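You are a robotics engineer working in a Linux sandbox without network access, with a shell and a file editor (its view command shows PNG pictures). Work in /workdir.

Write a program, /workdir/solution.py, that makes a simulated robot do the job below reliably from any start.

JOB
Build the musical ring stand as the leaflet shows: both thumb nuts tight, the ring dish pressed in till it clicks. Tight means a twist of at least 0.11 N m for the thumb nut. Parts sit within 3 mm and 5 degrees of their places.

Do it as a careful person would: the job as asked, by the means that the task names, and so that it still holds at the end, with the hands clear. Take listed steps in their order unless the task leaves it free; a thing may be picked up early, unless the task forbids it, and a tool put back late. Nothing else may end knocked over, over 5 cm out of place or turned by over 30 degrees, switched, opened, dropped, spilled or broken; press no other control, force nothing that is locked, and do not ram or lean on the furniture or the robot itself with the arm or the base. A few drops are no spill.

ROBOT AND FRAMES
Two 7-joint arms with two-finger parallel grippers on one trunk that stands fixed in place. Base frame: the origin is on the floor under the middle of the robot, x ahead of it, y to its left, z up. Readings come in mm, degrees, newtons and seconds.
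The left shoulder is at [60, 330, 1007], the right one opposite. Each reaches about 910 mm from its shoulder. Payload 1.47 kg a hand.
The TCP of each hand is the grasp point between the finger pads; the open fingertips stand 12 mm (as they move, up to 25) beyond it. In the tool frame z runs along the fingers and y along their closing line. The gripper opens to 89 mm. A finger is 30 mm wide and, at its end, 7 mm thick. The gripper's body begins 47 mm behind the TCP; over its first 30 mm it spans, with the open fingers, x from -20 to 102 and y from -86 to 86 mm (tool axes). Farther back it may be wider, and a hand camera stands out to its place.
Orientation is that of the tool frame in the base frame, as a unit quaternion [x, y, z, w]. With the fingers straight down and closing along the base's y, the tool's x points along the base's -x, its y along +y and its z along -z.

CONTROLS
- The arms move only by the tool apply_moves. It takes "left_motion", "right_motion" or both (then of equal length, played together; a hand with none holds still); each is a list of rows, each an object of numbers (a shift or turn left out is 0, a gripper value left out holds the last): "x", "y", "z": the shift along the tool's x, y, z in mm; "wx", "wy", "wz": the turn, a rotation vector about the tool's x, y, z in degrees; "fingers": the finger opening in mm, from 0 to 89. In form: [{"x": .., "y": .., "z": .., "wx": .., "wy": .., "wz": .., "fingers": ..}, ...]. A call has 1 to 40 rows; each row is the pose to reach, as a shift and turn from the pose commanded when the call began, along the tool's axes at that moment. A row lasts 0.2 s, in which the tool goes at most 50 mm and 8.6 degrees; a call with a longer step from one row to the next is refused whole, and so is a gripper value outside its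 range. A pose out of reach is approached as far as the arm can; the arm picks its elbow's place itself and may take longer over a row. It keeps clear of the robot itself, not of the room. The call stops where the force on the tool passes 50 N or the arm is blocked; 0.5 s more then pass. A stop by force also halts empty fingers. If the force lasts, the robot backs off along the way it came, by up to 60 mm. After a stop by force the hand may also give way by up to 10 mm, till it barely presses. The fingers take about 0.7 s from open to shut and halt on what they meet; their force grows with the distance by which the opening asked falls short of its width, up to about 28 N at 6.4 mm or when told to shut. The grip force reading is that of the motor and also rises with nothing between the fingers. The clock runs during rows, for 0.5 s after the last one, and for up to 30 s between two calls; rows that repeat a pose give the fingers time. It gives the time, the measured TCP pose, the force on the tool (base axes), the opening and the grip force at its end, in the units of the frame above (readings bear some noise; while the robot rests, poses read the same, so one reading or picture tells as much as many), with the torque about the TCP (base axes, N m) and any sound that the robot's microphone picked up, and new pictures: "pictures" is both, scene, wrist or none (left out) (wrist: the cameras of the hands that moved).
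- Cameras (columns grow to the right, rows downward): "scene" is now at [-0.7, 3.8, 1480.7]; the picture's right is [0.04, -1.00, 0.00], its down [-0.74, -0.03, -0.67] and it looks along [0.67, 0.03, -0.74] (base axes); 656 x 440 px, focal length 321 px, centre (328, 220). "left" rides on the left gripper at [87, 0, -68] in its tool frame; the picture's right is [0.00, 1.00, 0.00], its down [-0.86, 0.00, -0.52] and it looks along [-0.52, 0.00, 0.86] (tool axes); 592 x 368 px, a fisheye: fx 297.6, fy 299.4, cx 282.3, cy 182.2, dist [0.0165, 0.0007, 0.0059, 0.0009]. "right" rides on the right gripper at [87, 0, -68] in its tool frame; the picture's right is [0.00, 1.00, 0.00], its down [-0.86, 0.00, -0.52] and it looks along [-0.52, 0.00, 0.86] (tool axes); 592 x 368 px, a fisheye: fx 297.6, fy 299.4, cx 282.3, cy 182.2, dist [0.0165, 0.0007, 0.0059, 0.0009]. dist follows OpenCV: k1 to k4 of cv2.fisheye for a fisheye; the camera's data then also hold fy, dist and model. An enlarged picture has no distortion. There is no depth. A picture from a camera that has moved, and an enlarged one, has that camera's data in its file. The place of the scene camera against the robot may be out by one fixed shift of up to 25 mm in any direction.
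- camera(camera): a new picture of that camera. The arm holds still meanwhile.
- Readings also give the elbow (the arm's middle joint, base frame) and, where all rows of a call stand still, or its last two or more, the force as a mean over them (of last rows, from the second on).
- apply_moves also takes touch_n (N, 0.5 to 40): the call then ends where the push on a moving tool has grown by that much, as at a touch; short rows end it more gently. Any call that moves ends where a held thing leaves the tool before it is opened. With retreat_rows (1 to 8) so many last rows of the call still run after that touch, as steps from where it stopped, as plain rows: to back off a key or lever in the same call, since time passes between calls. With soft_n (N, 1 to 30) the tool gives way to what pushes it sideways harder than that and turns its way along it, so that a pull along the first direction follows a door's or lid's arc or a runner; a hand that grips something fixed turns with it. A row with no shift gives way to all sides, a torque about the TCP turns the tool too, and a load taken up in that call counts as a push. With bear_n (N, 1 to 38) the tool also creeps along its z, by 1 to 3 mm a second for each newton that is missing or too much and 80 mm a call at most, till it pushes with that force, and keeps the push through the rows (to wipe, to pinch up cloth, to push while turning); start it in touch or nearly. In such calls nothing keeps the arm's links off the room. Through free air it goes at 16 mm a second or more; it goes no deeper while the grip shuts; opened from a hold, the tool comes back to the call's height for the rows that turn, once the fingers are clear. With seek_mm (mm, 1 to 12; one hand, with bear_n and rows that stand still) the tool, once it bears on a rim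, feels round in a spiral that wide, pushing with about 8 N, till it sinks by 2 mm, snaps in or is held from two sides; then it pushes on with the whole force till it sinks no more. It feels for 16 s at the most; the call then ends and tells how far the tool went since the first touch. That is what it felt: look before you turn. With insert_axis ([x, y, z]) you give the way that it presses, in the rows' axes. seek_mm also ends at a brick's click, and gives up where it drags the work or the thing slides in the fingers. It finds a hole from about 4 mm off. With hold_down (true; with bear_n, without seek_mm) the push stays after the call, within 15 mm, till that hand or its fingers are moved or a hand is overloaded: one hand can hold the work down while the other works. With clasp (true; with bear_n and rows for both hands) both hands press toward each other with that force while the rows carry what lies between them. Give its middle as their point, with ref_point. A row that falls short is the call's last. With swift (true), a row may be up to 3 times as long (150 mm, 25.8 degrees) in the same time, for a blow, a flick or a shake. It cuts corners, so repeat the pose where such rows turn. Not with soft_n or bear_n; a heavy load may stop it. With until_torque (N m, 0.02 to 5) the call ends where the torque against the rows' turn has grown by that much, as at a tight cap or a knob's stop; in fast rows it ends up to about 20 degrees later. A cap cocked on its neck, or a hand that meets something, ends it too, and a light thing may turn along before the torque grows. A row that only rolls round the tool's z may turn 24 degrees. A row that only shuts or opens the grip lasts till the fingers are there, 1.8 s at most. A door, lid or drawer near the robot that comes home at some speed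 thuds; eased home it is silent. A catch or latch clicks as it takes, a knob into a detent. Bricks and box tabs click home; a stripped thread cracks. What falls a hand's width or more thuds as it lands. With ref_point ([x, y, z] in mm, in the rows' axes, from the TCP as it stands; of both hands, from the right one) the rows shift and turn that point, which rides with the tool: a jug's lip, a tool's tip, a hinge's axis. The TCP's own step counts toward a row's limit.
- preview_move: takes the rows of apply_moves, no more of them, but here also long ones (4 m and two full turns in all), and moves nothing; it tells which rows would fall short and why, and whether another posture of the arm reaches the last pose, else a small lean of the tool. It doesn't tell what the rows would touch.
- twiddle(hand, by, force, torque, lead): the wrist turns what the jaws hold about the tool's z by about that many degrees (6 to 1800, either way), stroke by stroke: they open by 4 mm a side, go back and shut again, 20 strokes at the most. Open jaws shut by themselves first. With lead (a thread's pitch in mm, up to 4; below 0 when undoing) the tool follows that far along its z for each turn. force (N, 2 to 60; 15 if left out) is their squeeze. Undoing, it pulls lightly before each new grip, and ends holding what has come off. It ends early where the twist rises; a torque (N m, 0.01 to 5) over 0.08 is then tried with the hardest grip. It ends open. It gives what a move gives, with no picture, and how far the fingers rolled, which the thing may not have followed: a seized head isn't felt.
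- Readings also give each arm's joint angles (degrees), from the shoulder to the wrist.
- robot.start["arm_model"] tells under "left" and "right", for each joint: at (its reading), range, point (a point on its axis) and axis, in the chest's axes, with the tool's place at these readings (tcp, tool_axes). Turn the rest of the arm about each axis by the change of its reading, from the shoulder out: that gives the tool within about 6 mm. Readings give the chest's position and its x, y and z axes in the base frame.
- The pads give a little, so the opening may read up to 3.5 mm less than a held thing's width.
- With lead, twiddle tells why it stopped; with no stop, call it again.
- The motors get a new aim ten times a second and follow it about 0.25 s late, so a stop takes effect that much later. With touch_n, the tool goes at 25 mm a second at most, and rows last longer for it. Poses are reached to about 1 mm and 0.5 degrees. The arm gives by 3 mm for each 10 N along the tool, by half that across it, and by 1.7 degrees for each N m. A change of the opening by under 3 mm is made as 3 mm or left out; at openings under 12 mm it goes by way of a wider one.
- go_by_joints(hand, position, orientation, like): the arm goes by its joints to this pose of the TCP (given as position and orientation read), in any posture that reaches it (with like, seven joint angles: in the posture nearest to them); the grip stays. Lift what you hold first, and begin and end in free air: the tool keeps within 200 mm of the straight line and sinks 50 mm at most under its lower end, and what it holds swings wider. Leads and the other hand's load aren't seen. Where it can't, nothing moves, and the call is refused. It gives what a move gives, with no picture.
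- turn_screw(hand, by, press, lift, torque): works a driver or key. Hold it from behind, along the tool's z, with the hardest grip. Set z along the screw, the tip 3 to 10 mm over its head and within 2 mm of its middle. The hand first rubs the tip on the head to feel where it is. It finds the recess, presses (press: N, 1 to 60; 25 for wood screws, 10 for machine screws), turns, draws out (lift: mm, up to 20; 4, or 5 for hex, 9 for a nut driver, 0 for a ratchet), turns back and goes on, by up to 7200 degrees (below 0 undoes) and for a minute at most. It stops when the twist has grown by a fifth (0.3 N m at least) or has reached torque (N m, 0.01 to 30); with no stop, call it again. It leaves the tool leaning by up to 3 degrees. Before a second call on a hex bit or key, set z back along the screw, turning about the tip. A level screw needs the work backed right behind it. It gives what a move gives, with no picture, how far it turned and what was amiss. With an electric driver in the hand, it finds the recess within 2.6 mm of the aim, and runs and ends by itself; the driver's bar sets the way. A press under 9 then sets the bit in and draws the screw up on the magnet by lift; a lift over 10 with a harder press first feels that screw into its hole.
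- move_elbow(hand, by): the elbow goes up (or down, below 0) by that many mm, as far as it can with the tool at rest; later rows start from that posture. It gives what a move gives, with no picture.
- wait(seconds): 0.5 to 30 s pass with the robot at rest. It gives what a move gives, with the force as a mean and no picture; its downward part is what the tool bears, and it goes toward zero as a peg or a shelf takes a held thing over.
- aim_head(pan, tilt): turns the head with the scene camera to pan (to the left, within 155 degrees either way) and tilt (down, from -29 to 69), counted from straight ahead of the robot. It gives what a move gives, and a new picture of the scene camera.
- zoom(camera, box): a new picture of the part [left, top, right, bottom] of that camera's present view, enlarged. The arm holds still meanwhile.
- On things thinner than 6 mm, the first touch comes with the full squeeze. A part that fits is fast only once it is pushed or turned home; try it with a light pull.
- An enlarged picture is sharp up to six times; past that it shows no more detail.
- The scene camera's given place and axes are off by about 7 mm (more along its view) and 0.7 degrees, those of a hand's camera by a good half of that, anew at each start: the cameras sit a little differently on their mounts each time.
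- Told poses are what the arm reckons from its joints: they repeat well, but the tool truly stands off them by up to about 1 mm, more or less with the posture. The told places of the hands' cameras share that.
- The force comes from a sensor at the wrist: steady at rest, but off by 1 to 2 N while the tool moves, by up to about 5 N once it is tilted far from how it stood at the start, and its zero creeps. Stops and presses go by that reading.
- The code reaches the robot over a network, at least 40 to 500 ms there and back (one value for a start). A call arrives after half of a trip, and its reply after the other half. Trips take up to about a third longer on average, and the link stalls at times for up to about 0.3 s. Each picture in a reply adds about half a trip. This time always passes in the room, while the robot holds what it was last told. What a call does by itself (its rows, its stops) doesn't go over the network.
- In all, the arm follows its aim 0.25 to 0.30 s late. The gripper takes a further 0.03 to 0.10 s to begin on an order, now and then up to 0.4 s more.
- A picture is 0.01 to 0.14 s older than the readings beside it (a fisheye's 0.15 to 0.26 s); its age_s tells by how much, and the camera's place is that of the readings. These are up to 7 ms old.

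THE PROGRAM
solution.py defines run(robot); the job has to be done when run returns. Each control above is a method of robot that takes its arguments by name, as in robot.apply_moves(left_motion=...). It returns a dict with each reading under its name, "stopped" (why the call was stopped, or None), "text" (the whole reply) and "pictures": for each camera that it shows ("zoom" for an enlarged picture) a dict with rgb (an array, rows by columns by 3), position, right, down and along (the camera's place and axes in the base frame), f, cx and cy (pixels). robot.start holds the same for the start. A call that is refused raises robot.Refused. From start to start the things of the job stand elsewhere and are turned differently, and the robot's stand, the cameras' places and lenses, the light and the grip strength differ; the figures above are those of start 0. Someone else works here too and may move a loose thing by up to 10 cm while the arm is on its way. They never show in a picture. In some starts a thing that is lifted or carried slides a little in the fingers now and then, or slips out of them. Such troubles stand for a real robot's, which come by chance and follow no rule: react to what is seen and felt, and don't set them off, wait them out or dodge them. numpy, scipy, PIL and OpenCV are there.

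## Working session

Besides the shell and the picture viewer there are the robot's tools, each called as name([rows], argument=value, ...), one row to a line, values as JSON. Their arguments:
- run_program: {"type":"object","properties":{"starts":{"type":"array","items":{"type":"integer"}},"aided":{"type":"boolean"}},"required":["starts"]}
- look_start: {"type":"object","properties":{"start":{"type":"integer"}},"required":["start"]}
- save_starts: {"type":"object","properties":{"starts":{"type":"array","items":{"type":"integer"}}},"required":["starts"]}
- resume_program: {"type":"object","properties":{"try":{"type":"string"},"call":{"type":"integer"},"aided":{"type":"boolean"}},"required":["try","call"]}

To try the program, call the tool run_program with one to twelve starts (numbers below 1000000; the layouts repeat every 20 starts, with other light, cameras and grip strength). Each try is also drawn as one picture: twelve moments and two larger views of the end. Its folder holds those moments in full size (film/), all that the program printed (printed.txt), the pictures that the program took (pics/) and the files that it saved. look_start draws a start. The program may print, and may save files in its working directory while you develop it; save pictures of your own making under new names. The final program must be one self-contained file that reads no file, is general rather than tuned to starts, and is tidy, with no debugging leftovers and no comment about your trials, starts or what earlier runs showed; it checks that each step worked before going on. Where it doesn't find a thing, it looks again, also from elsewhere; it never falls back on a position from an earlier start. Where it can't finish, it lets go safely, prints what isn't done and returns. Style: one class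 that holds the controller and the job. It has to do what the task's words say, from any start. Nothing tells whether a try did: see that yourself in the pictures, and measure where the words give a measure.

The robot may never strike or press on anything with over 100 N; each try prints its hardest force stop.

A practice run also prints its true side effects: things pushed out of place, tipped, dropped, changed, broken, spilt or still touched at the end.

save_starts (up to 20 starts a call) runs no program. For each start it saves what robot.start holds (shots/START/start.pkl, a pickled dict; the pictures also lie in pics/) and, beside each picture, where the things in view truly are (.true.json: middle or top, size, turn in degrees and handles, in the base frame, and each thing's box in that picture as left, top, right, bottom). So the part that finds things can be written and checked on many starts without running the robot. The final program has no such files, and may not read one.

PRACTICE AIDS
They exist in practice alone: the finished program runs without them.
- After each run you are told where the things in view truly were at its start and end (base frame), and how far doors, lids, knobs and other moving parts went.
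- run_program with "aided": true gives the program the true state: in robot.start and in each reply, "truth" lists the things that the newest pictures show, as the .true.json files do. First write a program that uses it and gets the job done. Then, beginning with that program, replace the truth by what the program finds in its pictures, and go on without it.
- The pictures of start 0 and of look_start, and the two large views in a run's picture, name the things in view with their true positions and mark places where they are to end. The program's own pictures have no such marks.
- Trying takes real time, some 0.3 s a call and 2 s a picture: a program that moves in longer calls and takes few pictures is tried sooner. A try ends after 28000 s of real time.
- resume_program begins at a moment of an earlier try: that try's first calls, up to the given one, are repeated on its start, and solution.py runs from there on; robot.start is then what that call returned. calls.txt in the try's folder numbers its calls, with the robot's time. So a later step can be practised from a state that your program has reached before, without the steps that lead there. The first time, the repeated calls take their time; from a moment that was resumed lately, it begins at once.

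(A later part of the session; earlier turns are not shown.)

```bash
cd /workdir && cat dev/p5_job.py | sed -n 1,480p
```

```text
CELL = 2.0
MAP_CORNER, MAP_SIZE = np.array([200.0, -800.0]), (500, 800)
COVER_HEIGHT = PLINTH_TOP + PILLAR_BODY
GAPE = 11
THREAD = 5.2
TWIST = 0.16
SEATS = {
    "movement": ([flat(0, 0, PLINTH_TOP)], SIDES, 13),
    "nut": ([flat(x, 0, PLINTH_TOP + EAR + THREAD) for x in STUDS], ROUND, 4),
    "pillar": ([flat(x, y, PLINTH_TOP - TENON) for x, y in CORNERS], (0, 90, 180, 270), TENON),
    "long pane": ([flat(0, y, PLINTH_TOP) for y in (-43, 43)], SIDES, PILLAR_BODY),
    "short pane": ([flat(x, 0, PLINTH_TOP, 90) for x in (-58, 58)], SIDES, PILLAR_BODY),
    "cover": ([flat(0, 0, COVER_HEIGHT)], SIDES, 13),
    "dish": ([flat(0, 0, PLINTH_TOP + 7.4)], range(0, 360, 15), COVER_HEIGHT + 22 - PLINTH_TOP - 7.4),
}
ORDER = ["movement", "nut 1", "nut 2", *RACKS["pillar holder"], *RACKS["pane holder"], "cover", "dish"]


def cells(points):
    """The cells of the height map that hold the points."""
    index = ((points[..., :2] - MAP_CORNER) / CELL).astype(int)
    return np.clip(index[..., 0], 0, MAP_SIZE[0] - 1), np.clip(index[..., 1], 0, MAP_SIZE[1] - 1)


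def widened(heights, margin):
    return cv2.dilate(heights, cv2.getStructuringElement(cv2.MORPH_ELLIPSE, (2 * round(margin / CELL) + 1,) * 2))


def headroom(heights, poses, points):
    """For each pose, the least height of the points over the map."""
    rooms = []
    for some in np.array_split(poses.astype(np.float32), len(poses) // 200 + 1):
        world = points.astype(np.float32) @ some[:, :3, :3].transpose(0, 2, 1) + some[:, None, :3, 3]
        rooms.append((world[..., 2] - heights[cells(world)]).min(axis=1))
    return np.concatenate(rooms)


def arm_headroom(heights, arm, joints):
    """For each row of joint angles, the least height of the wrist and the forearm over the map."""
    elbow, wrist = np.moveaxis(forward(arm, joints)[1][:, (3, 5)], 1, 0)
    points = np.stack([wrist, 0.7 * wrist + 0.3 * elbow])
    return (points[..., 2] - 62 - widened(heights, 55)[cells(points)]).min(axis=0)


def surface(shape):
    return np.vstack([shape["edges"][::2, :3], shape["faces"][::2, :3]])


def gap_between(one, other):
    """How far two poses differ, in mm and degrees."""
    step = untwist(inv(one) @ other)
    return norm(step[:3]), norm(step[3:])


class RingStandBuilder:
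    """Drives the robot and builds the stand. A step that goes wrong raises RuntimeError and is tried afresh."""

    def __init__(self, robot):
        self.robot = robot
        self.state = dict(robot.start)
        chest = frame(self.state["chest position"], np.transpose(self.state["chest axes"]))
        self.arms = {hand: {"at": arm["at"], "range": np.array(arm["range"]), "point": apply(chest, arm["point"]),
                            "axis": np.array(arm["axis"]) @ chest[:3, :3].T,
                            "tool": chest @ frame(arm["tcp"], np.transpose(arm["tool_axes"]))}
                     for hand, arm in self.state["arm_model"].items()}
        self.aim = {hand: self.tool(hand) for hand in HANDS}
        self.lenses = {hand: self.state["pictures"][hand] for hand in HANDS}
        self.mounts = {hand: MOUNT for hand in HANDS}
        self.whites = {}
        self.table_corner = np.array([330.0, -600.0])
        self.surroundings = np.full(MAP_SIZE, TABLE, np.float32)
        self.loose = {}
        self.seated = {}
        self.held = None

    # Moving

    def call(self, control, **arguments):
        reply = getattr(self.robot, control)(**arguments)
        self.state.update(reply)
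        return reply

    def tool(self, hand):
        return frame(self.state[hand + "_position"], Rotation.from_quat(self.state[hand + "_orientation"]).as_matrix())

    def follow(self, hand, waypoints, step=45.0, hold=0, fingers=None, **options):
        """Takes the tool through the poses. Tells whether it came to the last of them."""
        path, last = [], self.aim[hand]
        for pose in waypoints:
            change = untwist(inv(last) @ pose)
            count = int(np.ceil(max(norm(change[:3]) / step, norm(change[3:]) / 7.5, 0.01)))
            path += [last @ twist(change * (k + 1) / count) for k in range(count)]
            last = pose
        path += [last] * hold
        for first in range(0, len(path), 22):
            steps = [untwist(inv(self.aim[hand]) @ pose) for pose in path[first:first + 22]]
            if not self.play(hand, steps, fingers, **options):
                return False
        return True

    def play(self, hand, steps, fingers=None, **options):
        """Plays rows of shifts and turns, and keeps track of the commanded pose. Tells whether all were played."""
        rows = [dict(zip(("x", "y", "z", "wx", "wy", "wz"), step.tolist())) for step in steps]
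        if fingers is not None:
            rows[0]["fingers"] = float(fingers)
        stopped = self.call("apply_moves", **{hand + "_motion": rows}, **options)["stopped"]
        passed = np.linspace([0 * steps[0], *steps[:-1]], steps, 25).reshape(-1, 6) if stopped else steps[-1:]
        aim = min((self.aim[hand] @ twist(step) for step in passed),
                  key=lambda pose: norm((pose - self.tool(hand)) * (50, 50, 50, 1)))
        on_course = max(gap_between(aim, self.tool(hand)) / np.array([3 if stopped else 12, 4])) < 1
        self.aim[hand] = aim if on_course else self.tool(hand)
        self.check_hold(hand)
        return on_course and not stopped

    def roll(self, hand, angle, step=20.0, **options):
        steps = np.linspace(np.zeros(6), np.r_[np.zeros(5), angle], int(abs(angle) / step) + 2)
        return self.play(hand, [*steps[1:], steps[-1]], **options)

    def grip(self, hand, opening):
        self.call("apply_moves", **{hand + "_motion": [{"fingers": float(min(opening, 89))}]})

    def check_hold(self, hand):
        if self.held and self.held["hand"] == hand and self.state[hand + "_opening"] + 1 < 0.5 * self.held["width"]:
            name, self.held = self.held["name"], None
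            raise RuntimeError(f"the {name} slipped out of the fingers")

    def swing_to(self, hand, pose):
        """Goes to a pose by the joints, into a posture that leaves them room."""
        joints = solve(self.arms[hand], pose[None])[0][0]
        self.call("go_by_joints", hand=hand, position=pose[:3, 3].tolist(), like=joints.tolist(),
                  orientation=Rotation.from_matrix(pose[:3, :3]).as_quat().tolist())
        self.aim[hand] = pose if gap_between(pose, self.tool(hand))[0] < 4 else self.tool(hand)
        self.check_hold(hand)

    def travel(self, hand, goal, fingers=None):
        """Takes the tool to a pose, over all that is in the way, turning it as the arm's joints would."""
        arm, start = self.arms[hand], self.aim[hand]
        now, end = np.array(self.state[hand + "_joint angles"]), solve(arm, goal[None])[0][0]
        shares = np.linspace(0, 1, 41)[:, None]
        path = forward(arm, now + shares * (end - now))[0]
        path[:, :3, 3] = start[:3, 3] + shares * (goal[:3, 3] - start[:3, 3])
        path[0], path[-1] = start, goal
        shape = hand_shape(round(max(fingers or 0, self.state[hand + "_opening"])))
        points = [shape["fine"], shape["coarse"]]
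        if self.held and self.held["hand"] == hand:
            points.append(apply(self.held["pose"], surface(model(self.held["name"]))))
        heights = np.maximum(widened(self.height_map(foreign=False), 20), self.surroundings)
        joints, strain = solve(arm, path)
        lacking = np.maximum(12 - headroom(heights, path, np.vstack(points)),
                             -arm_headroom(self.height_map(), arm, joints) * np.isfinite(strain))
        cruise = (path[:, 2, 3] + lacking)[lacking > 0].max(initial=0)
        path[:, 2, 3] = np.maximum(path[:, 2, 3], cruise)
        count = np.clip(np.ceil(max(norm(goal[:3, 3] - start[:3, 3]) / 42, np.abs(end - now).max() / 12)), 2, 40)
        waypoints = list(path[np.linspace(0, 40, int(count) + 1).round().astype(int)])
        if not self.follow(hand, [waypoints[0], *waypoints, waypoints[-1], goal], hold=2, fingers=fingers):
            self.follow(hand, [raised(self.aim[hand], max(0, TABLE + 260 - self.aim[hand][2, 3]))])
            self.swing_to(hand, raised(goal, max(0, TABLE + 200 - goal[2, 3])))
            if not self.follow(hand, [goal], hold=2, fingers=fingers):
                raise RuntimeError(f"the {hand} hand could not get to its place")

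    def park(self, hand):
        """Takes a hand to its own side, from where its camera looks at the work."""
        pose = frame((500, 370 * HANDS[hand], TABLE + 290), downward(-90 * HANDS[hand], -15))
        if gap_between(self.aim[hand], pose)[0] > 5:
            self.travel(hand, pose, fingers=89)

    # Seeing

    def parts(self):
        """The pose of each part whose place is known."""
        poses = {**self.loose, **{name: self.loose["plinth"] @ seat for name, seat in self.seated.items()
                                  if "plinth" in self.loose}}
        if self.held:
            poses[self.held["name"]] = self.aim[self.held["hand"]] @ self.held["pose"]
        return poses

    def looks_of(self, name):
        """A part's model; that of the plinth takes in all that is built onto it."""
        if name != "plinth" or not self.seated:
            return model(name)
        pieces = [(model(name), np.eye(4))] + [(model(other), seat) for other, seat in self.seated.items()]
        return {**model(name), **joined(pieces), "rests": [(model(name)["rests"][0][0], 360)]}

    def picture(self, hand, points, margin, least=0.0):
        """An enlarged picture of the points from a hand's camera, with a margin and a least width in mm."""
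        lens = self.lenses[hand]
        local = apply(inv(self.aim[hand] @ self.mounts[hand]), points)
        aside = norm(local[:, :2], axis=1)
        pixels = local[:, :2] * (lens["f"] * np.arctan2(aside, local[:, 2]) / np.maximum(aside, 1e-6))[:, None]
        middle = (pixels.max(axis=0) + pixels.min(axis=0)) / 2 + (lens["cx"], lens["cy"])
        size = np.array(lens["rgb"].shape[1::-1])
        scale = lens["f"] / norm(local, axis=1).mean()
        half = np.clip(max(np.ptp(pixels, axis=0).max() / 2 + margin * scale, least * scale / 2), 45, 160)
        middle = np.clip(middle, (half, 30), size - (half, 30))
        tall = min(half, middle[1], size[1] - middle[1])
        box = np.r_[middle - (half, tall), middle + (half, tall)].round().astype(int).tolist()
        shot = self.call("zoom", camera=hand, box=box)["pictures"]["zoom"]
        told = Rotation.from_matrix(np.transpose([shot["right"], shot["down"], shot["along"]])).as_matrix()
        tool = frame(shot["position"], told) @ inv(MOUNT)
        image = cv2.GaussianBlur(shot["rgb"].astype(np.float32), (0, 0), 0.8)
        grain = np.median(np.hypot(*(norm(cv2.Sobel(image, cv2.CV_32F, dx, 1 - dx, scale=0.125), axis=2) for dx in (0, 1))))
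        if hand not in self.whites:
            red, green, blue = np.moveaxis(image, 2, 0)
            self.whites[hand] = np.median(image[(green > 60) & (red - blue < 0.33 * red)], axis=0)
        hands = [(hand_shape(round(self.state[side + "_opening"]), side != hand), tool if side == hand else self.aim[side], 1.5)
                 for side in HANDS]
        return {"hand": hand, "tool": tool, "camera": tool @ self.mounts[hand], "f": shot["f"],
                "centre": np.array([shot["cx"], shot["cy"]]) - 0.5, "image": image / np.float32(np.clip(grain, 0.8, 2.5)),
                "colours": colour_maps(image, self.whites[hand]), "edge maps": {}, "hands": hands, "screens": hands}

    def screened(self, view, *apart):
        """The view with all known parts but some as things that may hide others."""
        apart += tuple(self.seated) if "plinth" in apart else ()
        parts = [(model(name), pose, 0.4) for name, pose in self.parts().items() if name not in apart]
        return {**view, "screens": view["hands"] + parts}

    def calibrate(self, hand):
        """Finds how the camera sits on its hand, from the look of the fingers."""
        views = []
        for opening in (89, 50, 20):
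            self.grip(hand, opening)
            shape = fingers_shape(self.state[hand + "_opening"])
            view = self.picture(hand, apply(self.aim[hand], shape["edges"][:, :3]), 11)
            views.append({**view, "camera": MOUNT, "screens": [], "shape": shape})
        _, pose = sweep(shape, [np.eye(4)], views[-1], grid(12, 0.5, *MOUNT[:3, :2].T), 0.6)[0]
        pose, _ = fit(None, pose, views, (2, 2, 4, 0, 0, 0), 3, MOUNT)
        pose, share = fit(None, pose, views, (4, 4, 4, 1, 1, 1), 2, pose @ MOUNT)
        if share < 0.35:
            raise RuntimeError(f"the {hand} camera does not show its fingers")
        self.mounts[hand] = inv(pose) @ MOUNT

    def overview(self, hand, x, y):
        """A picture straight down on a piece of the table."""
        self.travel(hand, camera_over(x, y, 490, 28), fingers=89)
        return self.picture(hand, ring(275, TABLE, x + 20, y), 0)

    def survey(self, offset=(0, 0)):
        """Finds every part that is not yet built in, and the room about them."""
        views = []
        for hand, side in HANDS.items():
            self.park(other_hand(hand))
            views += [self.overview(hand, 620 + offset[0], y * side + offset[1]) for y in (125, 375)]
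        self.loose, missing = {}, []
        for name in LOOSE:
            if name not in self.seated and not self.detect(name, views):
                missing.append(name)
            if name in RACKS and name in self.loose:
                missing += self.read_rack(name, views)
            if name == "pillar holder":
                self.find_table_corner(views)
        missing = [name for name in missing if name in LOOSE or not self.detect(name, views)]
        if missing:
            raise RuntimeError("not found: " + ", ".join(missing))
        self.map_surroundings(views)

    def detect(self, name, views):
        """Searches the views for a part in any of its ways of resting."""
        kind, best = self.looks_of(name), (0.85, None)
        bounds = self.table_corner - 30, (930, 540)
        places = [lead for view in views for lead in leads(kind, self.screened(view, name), bounds)] if kind["rests"] else []
        for _, place, view in sorted(places, key=lambda lead: -lead[0])[:16]:
            best = max(best, search(kind, view, place), key=lambda entry: entry[0])
            if best[0] > 1.1:
                break
        if best[1] is not None:
            self.loose[name] = best[1]
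        return best[1] is not None

    def read_rack(self, rack, views):
        """Finds which way round a holder stands and which of its parts are in it. Gives the names of the others."""
        view = min(views, key=lambda view: norm(view["camera"][:2, 3] - self.loose[rack][:2, 3]))
        view, trials = self.screened(view), []
        for yaw in SIDES:
            holder = self.loose[rack] @ flat(0, 0, 0, yaw)
            trials.append((holder, {name: fit(model(name), holder @ slot, [view], (1, 1, 0.5, 0, 0, 1), 2)
                                    for name, slot in RACKS[rack].items() if name not in self.seated}))
        self.loose[rack], found = max(trials, key=lambda trial: sum(share for _, share in trial[1].values()))
        self.loose.update({name: pose for name, (pose, share) in found.items() if share > 0.4})
        return [name for name in found if name not in self.loose]

    def find_table_corner(self, views):
        views = [self.screened(view) for view in views]
        front = table_edge(views, 0, range(560, 330, -2), (-280, 400))
        right = table_edge(views, 1, range(-260, -640, -2), (500, 900))
        self.table_corner = np.array([front or 330, right or -600])

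    def map_surroundings(self, views):
        """Notes what stands behind and beside the parts (the leaflet, other work) as walls to keep off."""
        marks = np.zeros(MAP_SIZE, np.uint8)
        for view in views:
            edges = outlines(view)[:2].sum(axis=0) * unexplained(self.screened(view), 10) > 0.8
            labels, _ = ndimage.label(edges, np.ones((3, 3)))
            rows, columns = np.nonzero(edges & (np.bincount(labels.ravel())[labels] > 40))
            marks[cells(on_level(view, np.c_[columns, rows], TABLE))] = 1
        x, y = MAP_CORNER[:, None, None] + CELL * np.indices(MAP_SIZE)
        behind = np.maximum.accumulate(marks * (x > 780) * (y > self.table_corner[1] + 25), axis=0) | (x > 960)
        beside = np.maximum.accumulate(marks * (y > 500) * (x > self.table_corner[0] + 25), axis=1) | (y > 660)
        leaning = np.minimum(behind * 20 + 5 * CELL * np.cumsum(behind, axis=0), 280)
        self.surroundings = widened(np.float32(TABLE + np.maximum(leaning, beside * 150)), 6)
        nearest = np.min([apply(pose, model(name)["middle"])[:2] for name, pose in self.loose.items()], axis=0)
        self.table_corner = np.where(self.table_corner == (330, -600), nearest - 20, self.table_corner)

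    def refine(self, name, view):
        """Fits a part that rests where it was last seen, or else near there. Tells whether it is in view."""
        kind, pose, view = self.looks_of(name), self.loose[name], self.screened(view, name)
        racked = name not in LOOSE and pose[2, 2] > 0.9
        lean = 1.5 if racked else 0
        axes = pose if racked else frame(apply(pose, kind["middle"]))
        for reach in (5, 2):
            pose, share = fit(kind, pose, [view], (3, 3, 0.5, lean, lean / 3, 3), reach, axes)
        best = (share + 0.4 * colour_agreement(kind, pose, view), pose)
        if best[0] < 0.9 and not racked:
            for _, place, _ in leads(kind, view, (pose[:2, 3] - 150, pose[:2, 3] + 150))[:3]:
                best = max(best, search(kind, view, place), key=lambda entry: entry[0])
        if best[0] > 0.7:
            self.loose[name] = best[1]
        return best[0] > 0.7

    def look(self, hand, name):
        view = self.picture(hand, apply(self.loose[name], model(name)["corners"]), 18, 160)
        if not self.refine(name, view):
            raise RuntimeError(f"the {name} is not where it was")

    def stereo(self, hand, name, pose):
        """Pictures of the plinth and of a part near a pose from both hands, made to agree on where the plinth is."""
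        other = other_hand(hand)
        stand = self.looks_of("plinth")
        points = np.vstack([apply(self.loose["plinth"], stand["corners"]), apply(pose, model(name)["corners"])])
        far, near = (self.picture(side, points, 8) for side in (other, hand))
        if not self.refine("plinth", far):
            raise RuntimeError("the plinth is not where it was")
        from_far = self.loose["plinth"]
        self.loose["plinth"], _ = fit(stand, from_far, [self.screened(near, "plinth")], (2, 2, 0.5, 0, 0, 0.4), 3)
        far["camera"] = self.loose["plinth"] @ inv(from_far) @ far["camera"]
        return [self.screened(view, name) for view in (near, far)]

    def gauge_held(self):
        """Measures the plinth, and how the held part sits in the fingers."""
        hand, name = self.held["hand"], self.held["name"]
        views = self.stereo(hand, name, self.parts()[name])
        tool = views[0]["tool"]
        pose = tool @ self.held["pose"]
        axes = pose @ self.held["contact"]
        for reach in (4, 1.5):
            pose, share = fit(model(name), pose, views, (3, 0.7, 3, 1, 4, 2), reach, axes)
        if share < 0.4:
            raise RuntimeError(f"the {name} does not sit in the fingers as it should")
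        self.held["pose"] = inv(tool) @ pose

    # Planning

    def height_map(self, *apart, foreign=True):
        """How high things stand over each cell of the table, leaving out some parts and the one in the hand."""
        heights = self.surroundings.copy() if foreign else np.full(MAP_SIZE, TABLE, np.float32)
        solids = [apply(pose, corners) for name, pose in self.parts().items() for corners in model(name)["solids"]
                  if name not in apart and not (self.held and self.held["name"] == name)]
        layer = np.zeros_like(heights)
        for corners in sorted(solids, key=lambda corners: corners[:, 2].max()):
            cv2.fillConvexPoly(layer, cv2.convexHull(np.int32(np.c_[cells(corners)][:, ::-1])), corners[:, 2].max())
        return np.maximum(heights, layer)

    def rate(self, name, poses, grasps, rise=0.0):
        """The cost of each grasp of a part at each of the poses, for each hand; infinite where it can't be done."""
        heights = self.height_map(name)
        fine, coarse = widened(heights, 3), widened(heights, 7)
        tools = poses[:, None] @ np.array([grasp["pose"] for grasp in grasps])
        room = np.full(tools.shape[:2], -1.0)
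        for k, grasp in enumerate(grasps):
            opening = min(89, round(grasp["width"]) + GAPE)
            shape, closed = hand_shape(opening), backed(tools[:, k], fingertip(opening) - fingertip(grasp["width"]))
            free = headroom(fine, closed, shape["fine"]) > 1
            room[free, k] = np.minimum(*(headroom(coarse, backed(tools[free, k], back), shape["coarse"]) for back in (0, 30))) - 4
        costs = np.full((*room.shape, len(HANDS)), np.inf)
        for k, hand in enumerate(HANDS):
            arm, chosen = self.arms[hand], tools[room > 0]
            joints, strain = solve(arm, chosen)
            strain = np.maximum(strain, solve(arm, raised(chosen, rise) if rise else hovering(chosen), joints)[1])
            strain[arm_headroom(heights, arm, joints) < 0] = np.inf
            across = np.maximum(0, -HANDS[hand] * chosen[:, 1, 3]) / 300
            like_other_view = np.maximum(0, -HANDS[hand] * chosen[:, 1, 0] - 0.5) * 2 * (rise > 0)
            costs[room > 0, k] = strain + across + like_other_view + 2 / (room[room > 0] + 3)
        return costs + np.array([grasp["cost"] for grasp in grasps])[:, None] / 2

    def free_places(self, name, reserved=None):
        """Resting poses for a part, spread over the free parts of the table."""
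        kind, heights = model(name), self.height_map(name)
        if reserved is not None:
            cv2.fillConvexPoly(heights, cv2.convexHull(np.int32(np.c_[cells(reserved)][:, ::-1])), TABLE + 40)
        x, y = MAP_CORNER[:, None, None] + CELL * np.indices(MAP_SIZE)
        heights[(x < self.table_corner[0] + 20) | (y < self.table_corner[1] + 20)] = TABLE + 300
        merit = np.minimum(CELL * ndimage.distance_transform_edt(heights <= TABLE), 80)
        merit = np.where((merit > 22) & (x < 720), merit - np.hypot(x - 520, y) / 10, -np.inf)
        poses = []
        for _ in range(12):
            best = np.unravel_index(merit.argmax(), MAP_SIZE)
            if np.isfinite(merit[best]):
                poses += [flat(x[best], y[best], 0, yaw) @ rest for rest, _ in kind["rests"][:2] for yaw in ROUND]
                merit[np.hypot(x - x[best], y - y[best]) < 60] = -np.inf
        poses = np.array(poses).reshape(-1, 4, 4)
        return poses[headroom(widened(heights, 10), poses, surface(kind)) > -0.5]

    def route(self, name, goals, penalties, rise, final=True, reserved=None):
        """The first transfer (hand, grasp, pose, whether that is a goal) on the cheapest way to one of the goals."""
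        grasps = GRASPS[kind_of(name)]
        start = self.rate(name, self.loose[name][None], grasps)[0]
        poses, costs = goals, self.rate(name, goals, grasps, rise) + np.reshape(penalties, (-1, 1, 1))
        if final:
            costs[:, [not grasp["final"] for grasp in grasps]] = np.inf
        if (start + costs).min() > 3.5 and name != "plinth":
            places = self.free_places(name, reserved)
            rates, between = self.rate(name, places, grasps), np.full((len(places), 1, 1), np.inf)
            for _ in range(3):
                onward = np.concatenate([costs, rates + between]).min(axis=0)
                between = 2.5 + (rates + onward).min(axis=(1, 2), keepdims=True, initial=np.inf)
            poses, costs = np.concatenate([goals, places]), np.concatenate([costs, rates + between])
        best = np.unravel_index((start + costs).argmin(), costs.shape)
        if not np.isfinite((start + costs)[best]):
            return None
        return list(HANDS)[best[2]], grasps[best[1]], poses[best[0]], best[0] < len(goals)

    # Handling

    def take(self, name, hand, grasp):
        """Picks a part up. Tells False if a close look shows it so far off that the plan no longer holds."""
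        self.park(other_hand(hand))
        planned = self.loose[name]
        self.travel(hand, hovering(planned @ grasp["pose"]), fingers=min(89, grasp["width"] + GAPE))
        self.look(hand, name)
        shift, swing = gap_between(planned, self.loose[name])
        if shift > 8 or swing > 8:
            return False
        tool = self.loose[name] @ grasp["pose"]
        self.follow(hand, [backed(tool, 45), backed(tool, 32)], hold=1)
        self.follow(hand, [backed(tool, 4)], step=5, touch_n=5)
        if gap_between(self.aim[hand], tool)[0] < 6:
            self.follow(hand, [tool], step=2, hold=1, touch_n=4)
        if gap_between(self.aim[hand], tool)[0] > 2.5:
            self.follow(hand, [backed(tool, 45), hovering(tool)])
            raise RuntimeError(f"something is in the way of the fingers at the {name}")
        self.grip(hand, 0)
        if not 0.5 * grasp["width"] < self.state[hand + "_opening"] + 1 < grasp["width"] + 4:
            self.let_go(hand, grasp["width"])
            raise RuntimeError(f"the fingers missed the {name}")
        self.held = {"name": name, "hand": hand, "width": grasp["width"], "pose": inv(grasp["pose"]),
                     "contact": grasp["contact"], "origin": self.loose.pop(name)}
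        self.follow(hand, [raised(self.aim[hand], 22)], step=7)
        return True

    def let_go(self, hand, width):
        self.held = None
        self.grip(hand, width + GAPE)
        clear = raised(backed(self.aim[hand], 30), 6)
        self.follow(hand, [clear], step=10)
        self.follow(hand, [raised(backed(clear, 15), 50)], hold=2)

    def lower(self, hand, goal, force=4.0):
        """Lowers the tool till it touches, at most a little past the goal. Gives how far above the goal it ends."""
        if self.aim[hand][2, 3] < goal[2, 3] + 4 or self.follow(hand, [raised(goal, 3)], step=4, touch_n=force):
            self.follow(hand, [raised(goal, -2.5)], step=1.2, hold=1, touch_n=force)
        return self.tool(hand)[2, 3] - goal[2, 3]

    def set_down(self, pose):
        hand, name, width = (self.held[key] for key in ("hand", "name", "width"))
        goal = pose @ inv(self.held["pose"])
        self.travel(hand, raised(goal, 14))
        self.lower(hand, goal, 3)
        self.loose[name] = pose
        self.let_go(hand, width)
        self.look(hand, name)

    def bring(self, name, goals, penalties=0.0, rise=0.0, final=True, reserved=None):
        """Gets a part into a hand that can take it to one of the goals, by way of the table if need be."""
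        for _ in range(8):
            plan = self.route(name, goals, penalties, rise, final, reserved)
            if plan is None:
                break
            hand, grasp, pose, arrives = plan
            if self.take(name, hand, grasp):
```

```bash
cd /workdir && sed -n 480,660p dev/p5_job.py; cat dev/x1.py dev/x2.py dev/mk.sh; cat dev/tail.py
```

```text
            if self.take(name, hand, grasp):
                if arrives:
                    return pose
                self.set_down(pose)
        raise RuntimeError(f"found no way to handle the {name}")

    # The job

    def reach_to(self, poses):
        """How far poses lie from the farther shoulder."""
        return np.max([norm(poses[..., :2, 3] - arm["point"][0][:2], axis=-1) for arm in self.arms.values()], axis=0)

    def place_plinth(self):
        """Brings the plinth to where both arms can work on it, after clearing small parts from there."""
        now = self.loose["plinth"]
        small = [name for name in ("nut 1", "nut 2", "movement", "dish") if name in self.loose]
        goals = np.array([frame((x, y, TABLE), turn(Z, yaw) @ now[:3, :3]) for yaw in range(-90, 90, 15)
                          for x in range(400, 700, 12) for y in range(-150, 151, 12)])
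        points = np.vstack([box(-75, 75, -60, 60, 0, 0), grid(100, 6)[(np.abs(grid(100, 6)) <= (75, 60, 0)).all(axis=1)]])
        outlines = goals[:, None, :2, 3] + points[:8, :2] @ goals[:, :2, :2].transpose(0, 2, 1)
        fixed = self.height_map("plinth", *small)
        goals = goals[(outlines > self.table_corner + 12).all(axis=(1, 2)) & (headroom(widened(fixed, 14), goals, points) > -1)]
        blocking = {name: headroom(widened(self.height_map(*(set(self.loose) - {name})), 36), goals, points) < -1
                    for name in small}
        costs = (np.maximum(self.reach_to(goals), 585) + 0.03 * norm(goals[:, :2, 3] - now[:2, 3], axis=1)
                 + 8 * (1 - goals[:, :3, 0] @ now[:3, 0]) + sum(blocked * (5 if "nut" in name else 25) for name, blocked in blocking.items())
                 + 12 * (headroom(widened(fixed, 35), goals, points) < -1))
        if self.reach_to(now) < max(620, costs.min(initial=np.inf)):
            return
        best = costs.argmin()
        reserved = apply(goals[best], box(-100, 100, -85, 85, 0, 0))
        for name in small:
            if blocking[name][best]:
                places = self.free_places(name, reserved)
                self.set_down(self.bring(name, places, 2.5 * (places[:, 2, 2] < 0.9), final=False, reserved=reserved))
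        self.set_down(self.bring("plinth", goals[best][None], rise=60))

    def open_seats(self, name):
        """The places in the plinth's frame where a part may still go, in each of its turns."""
        seats, yaws, _ = SEATS[kind_of(name)]
        taken = [pose[:2, 3] for other, pose in self.seated.items() if kind_of(other) == kind_of(name)]
        return np.array([seat @ flat(0, 0, 0, yaw) for seat in seats for yaw in yaws
                         if all(norm(seat[:2, 3] - spot) > 10 for spot in taken)])

    def tool_at(self, seat):
        """The pose of the tool that puts the held part on a seat."""
        return self.loose["plinth"] @ seat @ inv(self.held["pose"])

    def line_up(self, seat, height):
        """Brings the held part to a height straight over its seat, going by both hands' cameras."""
        hand = self.held["hand"]
        for _ in range(4):
            self.gauge_held()
            goal = raised(self.tool_at(seat), height)
            shift, swing = gap_between(self.aim[hand], goal)
            level = raised(goal, max(0, self.aim[hand][2, 3] - goal[2, 3]))
            self.follow(hand, [level, level, goal], step=25, hold=2)
            if shift < 2 and swing < 1.5:
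                return
        raise RuntimeError(f"the {self.held['name']} does not come to rest over its place")

    def build_in(self, name):
        seats = self.open_seats(name)
        entry = SEATS[kind_of(name)][2]
        plinth = self.loose["plinth"]
        seat = inv(plinth) @ self.bring(name, plinth @ seats, rise=entry + 25)
        hand = self.held["hand"]
        top = max(apply(pose, model(other)["corners"])[:, 2].max() for other, pose in {"plinth": np.eye(4), **self.seated}.items())
        self.travel(hand, raised(self.tool_at(seat), top + 12 - seat[2, 3]))
        self.line_up(seat, entry + 4)
        self.insert(seat, entry)
        self.seated[name] = seat
        width, self.held = self.held["width"], None
        if kind_of(name) == "nut":
            self.screw_down(hand, name)
        self.let_go(hand, width)
        self.inspect(hand, name)

    def regrip_nut(self, hand, name):
        """Opens the fingers, winds the wrist back, measures the nut and takes it again. Gives the idle twist."""
        arm = self.arms[hand]
        self.grip(hand, 21 + GAPE)
        self.roll(hand, -135 - self.state[hand + "_joint angles"][6] * (arm["axis"][6] @ arm["tool"][:3, 2]))
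        view = self.picture(hand, apply(self.loose["plinth"], model("plinth")["corners"]), 8)
        if not self.refine("plinth", view):
            raise RuntimeError("the plinth is not where it was")
        pose, share = fit(model(name), self.parts()[name], [self.screened(view, name)], (0, 0, 2, 0, 0, 0), 2)
        if share < 0.3:
            raise RuntimeError(f"the {name} is not on its stud")
        self.seated[name] = inv(self.loose["plinth"]) @ pose
        yaw = np.degrees(np.arctan2(*-self.aim[hand][1::-1, 0]))
        self.follow(hand, [frame(apply(pose, (0, 0, 19 + fingertip(21))), downward(yaw))], hold=3)
        idle = self.state[hand + "_ft_torque"][2]
        self.grip(hand, 0)
        return idle

    def screw_down(self, hand, name):
        """Runs a nut down its stud and tightens it, pressing all the while so that the plinth can't turn along."""
        for _ in range(24):
            idle = self.regrip_nut(hand, name)
            self.follow(hand, [raised(self.aim[hand], -1.7)])
            if not self.roll(hand, 270, 15, until_torque=0.09) and self.seated[name][2, 3] < PLINTH_TOP + EAR + 1.6:
                if self.tighten(hand, self.regrip_nut(hand, name)):
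                    return
        raise RuntimeError(f"the {name} does not get tight")

    def tighten(self, hand, idle):
        """Turns the gripped nut by small steps. Tells whether it took the twist that makes it tight."""
        self.follow(hand, [raised(self.aim[hand], -2.3)], hold=1)
        peak = 0.0
        for _ in range(30):
            self.roll(hand, 2)
            now = self.state[hand + "_ft_torque"][2] - idle
            peak = max(peak, now)
            if now >= TWIST or now < peak - 0.03 > 0.1:
                return True
        return False

    def insert(self, seat, entry):
        """Lowers the held part onto its seat. Where it lands on a rim, it tries again a little to the side."""
        hand = self.held["hand"]
        for x, y in ((0, 0), (1, 0), (-1, 0), (0, 1), (0, -1), (1.5, 1), (-1.5, -1), (1.5, -1), (-1.5, 1), (2, 0), (-2, 0)):
            goal = self.tool_at(seat @ flat(x, y, 0))
            self.follow(hand, [raised(goal, entry + 3)], hold=2)
            if self.lower(hand, goal, 7) < 2:
                return
            self.follow(hand, [raised(self.aim[hand], goal[2, 3] + entry + 3 - self.aim[hand][2, 3])], step=10)
        raise RuntimeError(f"the {self.held['name']} does not go in")

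    def inspect(self, hand, name):
        """Checks that a part sits in its place."""
        views = self.stereo(hand, name, self.parts()[name])
        seat = self.parts()[name]
        pose, share = fit(model(name), seat, views, (2, 2, 3, 2, 2, 2), 3)
        shift, swing = gap_between(seat, pose)
        if share < 0.4 or shift > 2.8 or swing > 4.5:
            raise RuntimeError(f"the {name} does not sit in its place")

    def get_ready(self):
        """Turns the hands so that their fingers show against the table, and calibrates the cameras."""
        for hand in ("right", "left"):
            self.swing_to(hand, camera_over(600, 220 * HANDS[hand], 420, 50))
        for hand in HANDS:
            self.follow(hand, [], hold=2)
            self.calibrate(hand)

    def free_hands(self):
        """Puts back what is held, and lifts both hands off the work."""
        if self.held:
            self.set_down(self.held["origin"])
        for hand in HANDS:
            self.follow(hand, [raised(self.aim[hand], max(0, TABLE + 200 - self.aim[hand][2, 3]))])

    def persist(self, step, *arguments):
        """Does a step. After a mishap it looks over the table anew, each time from elsewhere, and tries again."""
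        for attempt in range(7):
            try:
                if attempt:
                    self.free_hands()
                if attempt or not self.loose:
                    self.survey(turn(Z, 140 * attempt) @ (40 * min(attempt, 1), 0, 0))
                return step(*arguments)
            except (RuntimeError, self.robot.Refused) as mishap:
                print(f"Trouble: {mishap}.")
        raise RuntimeError("too many mishaps")
def run(robot):
    b=Dev(robot)
    try:
        b.get_ready(); b.persist(b.place_plinth); b.save('plinth')
        for n in ORDER[:-1]: b.persist(b.build_in,n); b.save(n)
        name='dish'; seats=b.open_seats(name); plinth=b.loose['plinth']
        seat=inv(plinth)@b.persist(lambda: b.bring(name,plinth@seats,rise=95))
        hand=b.held['hand']
        b.travel(hand,raised(b.tool_at(seat),85)); b.line_up(seat,74); b.seat=seat; b.save('dishover')
    except Exception: traceback.print_exc(file=sys.stdout)
def run(robot):
    b=Dev.load(robot,'/workdir/runs/019_start1/s0352_nut2.pkl')
    try:
        for n in ORDER[3:-1]: b.build_in(n); b.save(n)
    except Exception: traceback.print_exc(file=sys.stdout)
#!/bin/sh
cd /workdir/dev
cat p1_geo.py p2_parts.py p3_find.py p4_arm.py > geo.py
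cat p1_geo.py p2_parts.py p3_find.py p4_arm.py p5_job.py tail.py > full.py
cat full.py $1 > ../solution.py
python3 -c "import ast;ast.parse(open('../solution.py').read())"


# ---- development only ----
import pickle, os, time, traceback, sys
np.set_printoptions(precision=2, suppress=True, linewidth=170)
_fit = fit
LAST = {}
def fit(shape, pose, views, spread, reach=4.0, axes=None):
    out = _fit(shape, pose, views, spread, reach, axes)
    LAST['fit'] = (shape, out[0], views, out[1], pose)
    return out
class Dev(RingStandBuilder):
    n = 0; pics = 0; verbose = True
    def log(s, *a):
        print(f"[{s.n} {s.state['t']:.0f}s]", *a)
    def call(s, control, **kw):
        r = super().call(control, **kw); s.n += 1
        if control == 'zoom':
            s.raw = r['pictures']['zoom']['rgb']
        elif r.get('stopped') or control in ('twiddle',) or 'sound' in r.get('text', '').lower() or 'seek_mm' in kw:
            h = kw.get('hand') or ('left' if 'left_motion' in kw else 'right')
            extra = {k: (v[:70] if k == 'stopped' else v) for k, v in r.items() if not k.startswith(('left', 'right', 'chest', 'head', 'pictures', 'text', 'truth', 'stopped in')) and k != 't' and v is not None}
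            if ('changed by as much' in str(r.get('stopped')) or 'torque grew' in str(r.get('stopped'))) and len(extra) == 1: return r
            s.log(' ', control, h, str(extra)[:400], 'F', r.get(h + '_ft_force'), 'T', r.get(h + '_ft_torque'), 'w', r.get(h + '_opening'))
        return r
    def picture(s, *a):
        v = super().picture(*a); v['rgb'] = s.raw; v['n'] = s.n
        return v
    def draw(s, tag, views, items):
        ims = []
        for v in views:
            im = np.ascontiguousarray(v['rgb'][:, :, ::-1])
            for name, pose in items:
                for u, w in visible_edges(s.looks_of(name), pose, s.screened(v, name))[1]:
                    cv2.circle(im, (int(u * 16), int(w * 16)), 10, (255, 255, 0), -1, cv2.LINE_AA, 4)
            ims.append(im)
        cv2.imwrite(f"o{s.n:04d}_{tag.replace(' ', '')}.jpg", np.hstack(ims), [cv2.IMWRITE_JPEG_QUALITY, 88])
    def stereo(s, hand, name, pose):
        s.views = super().stereo(hand, name, pose); s.pshare = LAST['fit'][3]; s.pdiff = untwist(inv(LAST['fit'][4]) @ LAST['fit'][1])
        return s.views
    def gauge_held(s):
        before = s.held['pose']; name = s.held['name']
        try: super().gauge_held()
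        finally:
            if hasattr(s, 'views'):
                c = before @ s.held['contact']
                s.log('  gauge', name, f"share {LAST['fit'][3]:.2f} plinth {s.pshare:.2f}", s.pdiff[[0, 1, 2, 5]], 'inhand', untwist(inv(c) @ s.held['pose'] @ s.held['contact']), 'aim-cam', untwist(inv(s.aim[s.held['hand']]) @ s.views[0]['tool']))
                s.draw('gauge' + name, s.views, [('plinth', s.loose['plinth']), (name, LAST['fit'][1])])
    def inspect(s, hand, name):
        try: super().inspect(hand, name)
        finally:
            s.log('  inspect', name, f"{LAST['fit'][3]:.2f}", untwist(inv(LAST['fit'][4]) @ LAST['fit'][1]))
            s.draw('inspect' + name, s.views, [('plinth', s.loose['plinth']), (name, LAST['fit'][1])])
    def refine(s, name, view):
        before = s.loose[name]; ok = super().refine(name, view); s.rshare = LAST['fit'][3]
        if name != 'plinth' or not ok or sys._getframe(1).f_code.co_name == 'look':
            s.log('  look', name, ok, f'{s.rshare:.2f}', np.array(gap_between(before, s.loose[name])))
            s.draw('look' + name, [view], [(name, s.loose[name])])
        return ok
    def route(s, name, *a, **k):
        t0 = time.time(); p = super().route(name, *a, **k)
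        if p is None: s.log('route', name, None)
        else:
            tl = lambda P: np.array([*P[:3, 3], np.degrees(np.arctan2(P[1, 0], P[0, 0])), np.degrees(np.arcsin(np.clip(P[2, 0], -1, 1)))]).round()
            s.log('route', name, p[0], 'pick', tl(s.loose[name] @ p[1]['pose']), 'place', tl(p[2] @ p[1]['pose']), 'w', p[1]['width'], p[3], f'{time.time() - t0:.1f}s')
        return p
    def lower(s, hand, goal, force=4.0):
        d = super().lower(hand, goal, force); s.log('  lower', round(d, 1), s.state[hand + '_ft_force']); return d
    def grip(s, hand, opening):
        super().grip(hand, opening)
        if opening == 0 and sys._getframe(1).f_code.co_name == 'take': s.log('  grip', s.state[hand + '_opening'], s.state[hand + '_finger_force'], s.state[hand + '_ft_force'], untwist(inv(sys._getframe(1).f_locals['tool']) @ s.tool(hand))[:3])
    def swing_to(s, hand, pose):
        if s.loose: s.log('  swing', hand, s.state[hand + '_joint angles'], pose[:3, 3], getattr(s, 'last_short', None))
        super().swing_to(hand, pose)
    def calibrate(s, hand):
        try: super().calibrate(hand)
        finally: s.log('cal', hand, f"{LAST['fit'][3]:.2f}", untwist(inv(MOUNT) @ s.mounts[hand]))
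    def regrip_nut(s, hand, name):
        r = super().regrip_nut(hand, name); print(f" z{s.seated[name][2, 3]:.1f}", end=''); return r
    def roll(s, hand, angle, *a, **k):
        r = super().roll(hand, angle, *a, **k)
        if angle == 2: print(f" T{s.state[hand + '_ft_torque'][2]:.2f}/F{s.state[hand + '_ft_force'][2]:.0f}", end='')
        return r
    def play(s, hand, steps, *a, **k):
        goal = s.aim[hand] @ twist(steps[-1]); ok = super().play(hand, steps, *a, **k)
        if not ok and not k: s.log('  short', hand, goal[:3, 3], s.tool(hand)[:3, 3], np.array(gap_between(goal, s.tool(hand))), s.state[hand + '_joint angles'], str(s.state['stopped'])[:150])
        return ok
    def map_surroundings(s, views):
        super().map_surroundings(views)
        s.draw('survey', views, list(s.parts().items()))
        s.log('survey', s.table_corner, {n: p[:2, 3].round().tolist() for n, p in s.loose.items() if n in LOOSE})
    KEEP = ('aim', 'lenses', 'mounts', 'whites', 'table_corner', 'surroundings', 'loose', 'seated', 'held', 'arms', 'n')
    def save(s, tag):
        d = {k: getattr(s, k) for k in s.__dict__ if k not in ('robot', 'views', 'raw', 'state')}
        d['state'] = {k: v for k, v in s.state.items() if k != 'pictures'}
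        pickle.dump(d, open(f"s{s.n:04d}_{tag.replace(' ', '')}.pkl", 'wb')); s.log('=== saved', tag)
    @classmethod
    def load(c, robot, path):
        s = c.__new__(c); s.__dict__.update(pickle.load(open(path, 'rb'))); s.robot = robot
        return s
```

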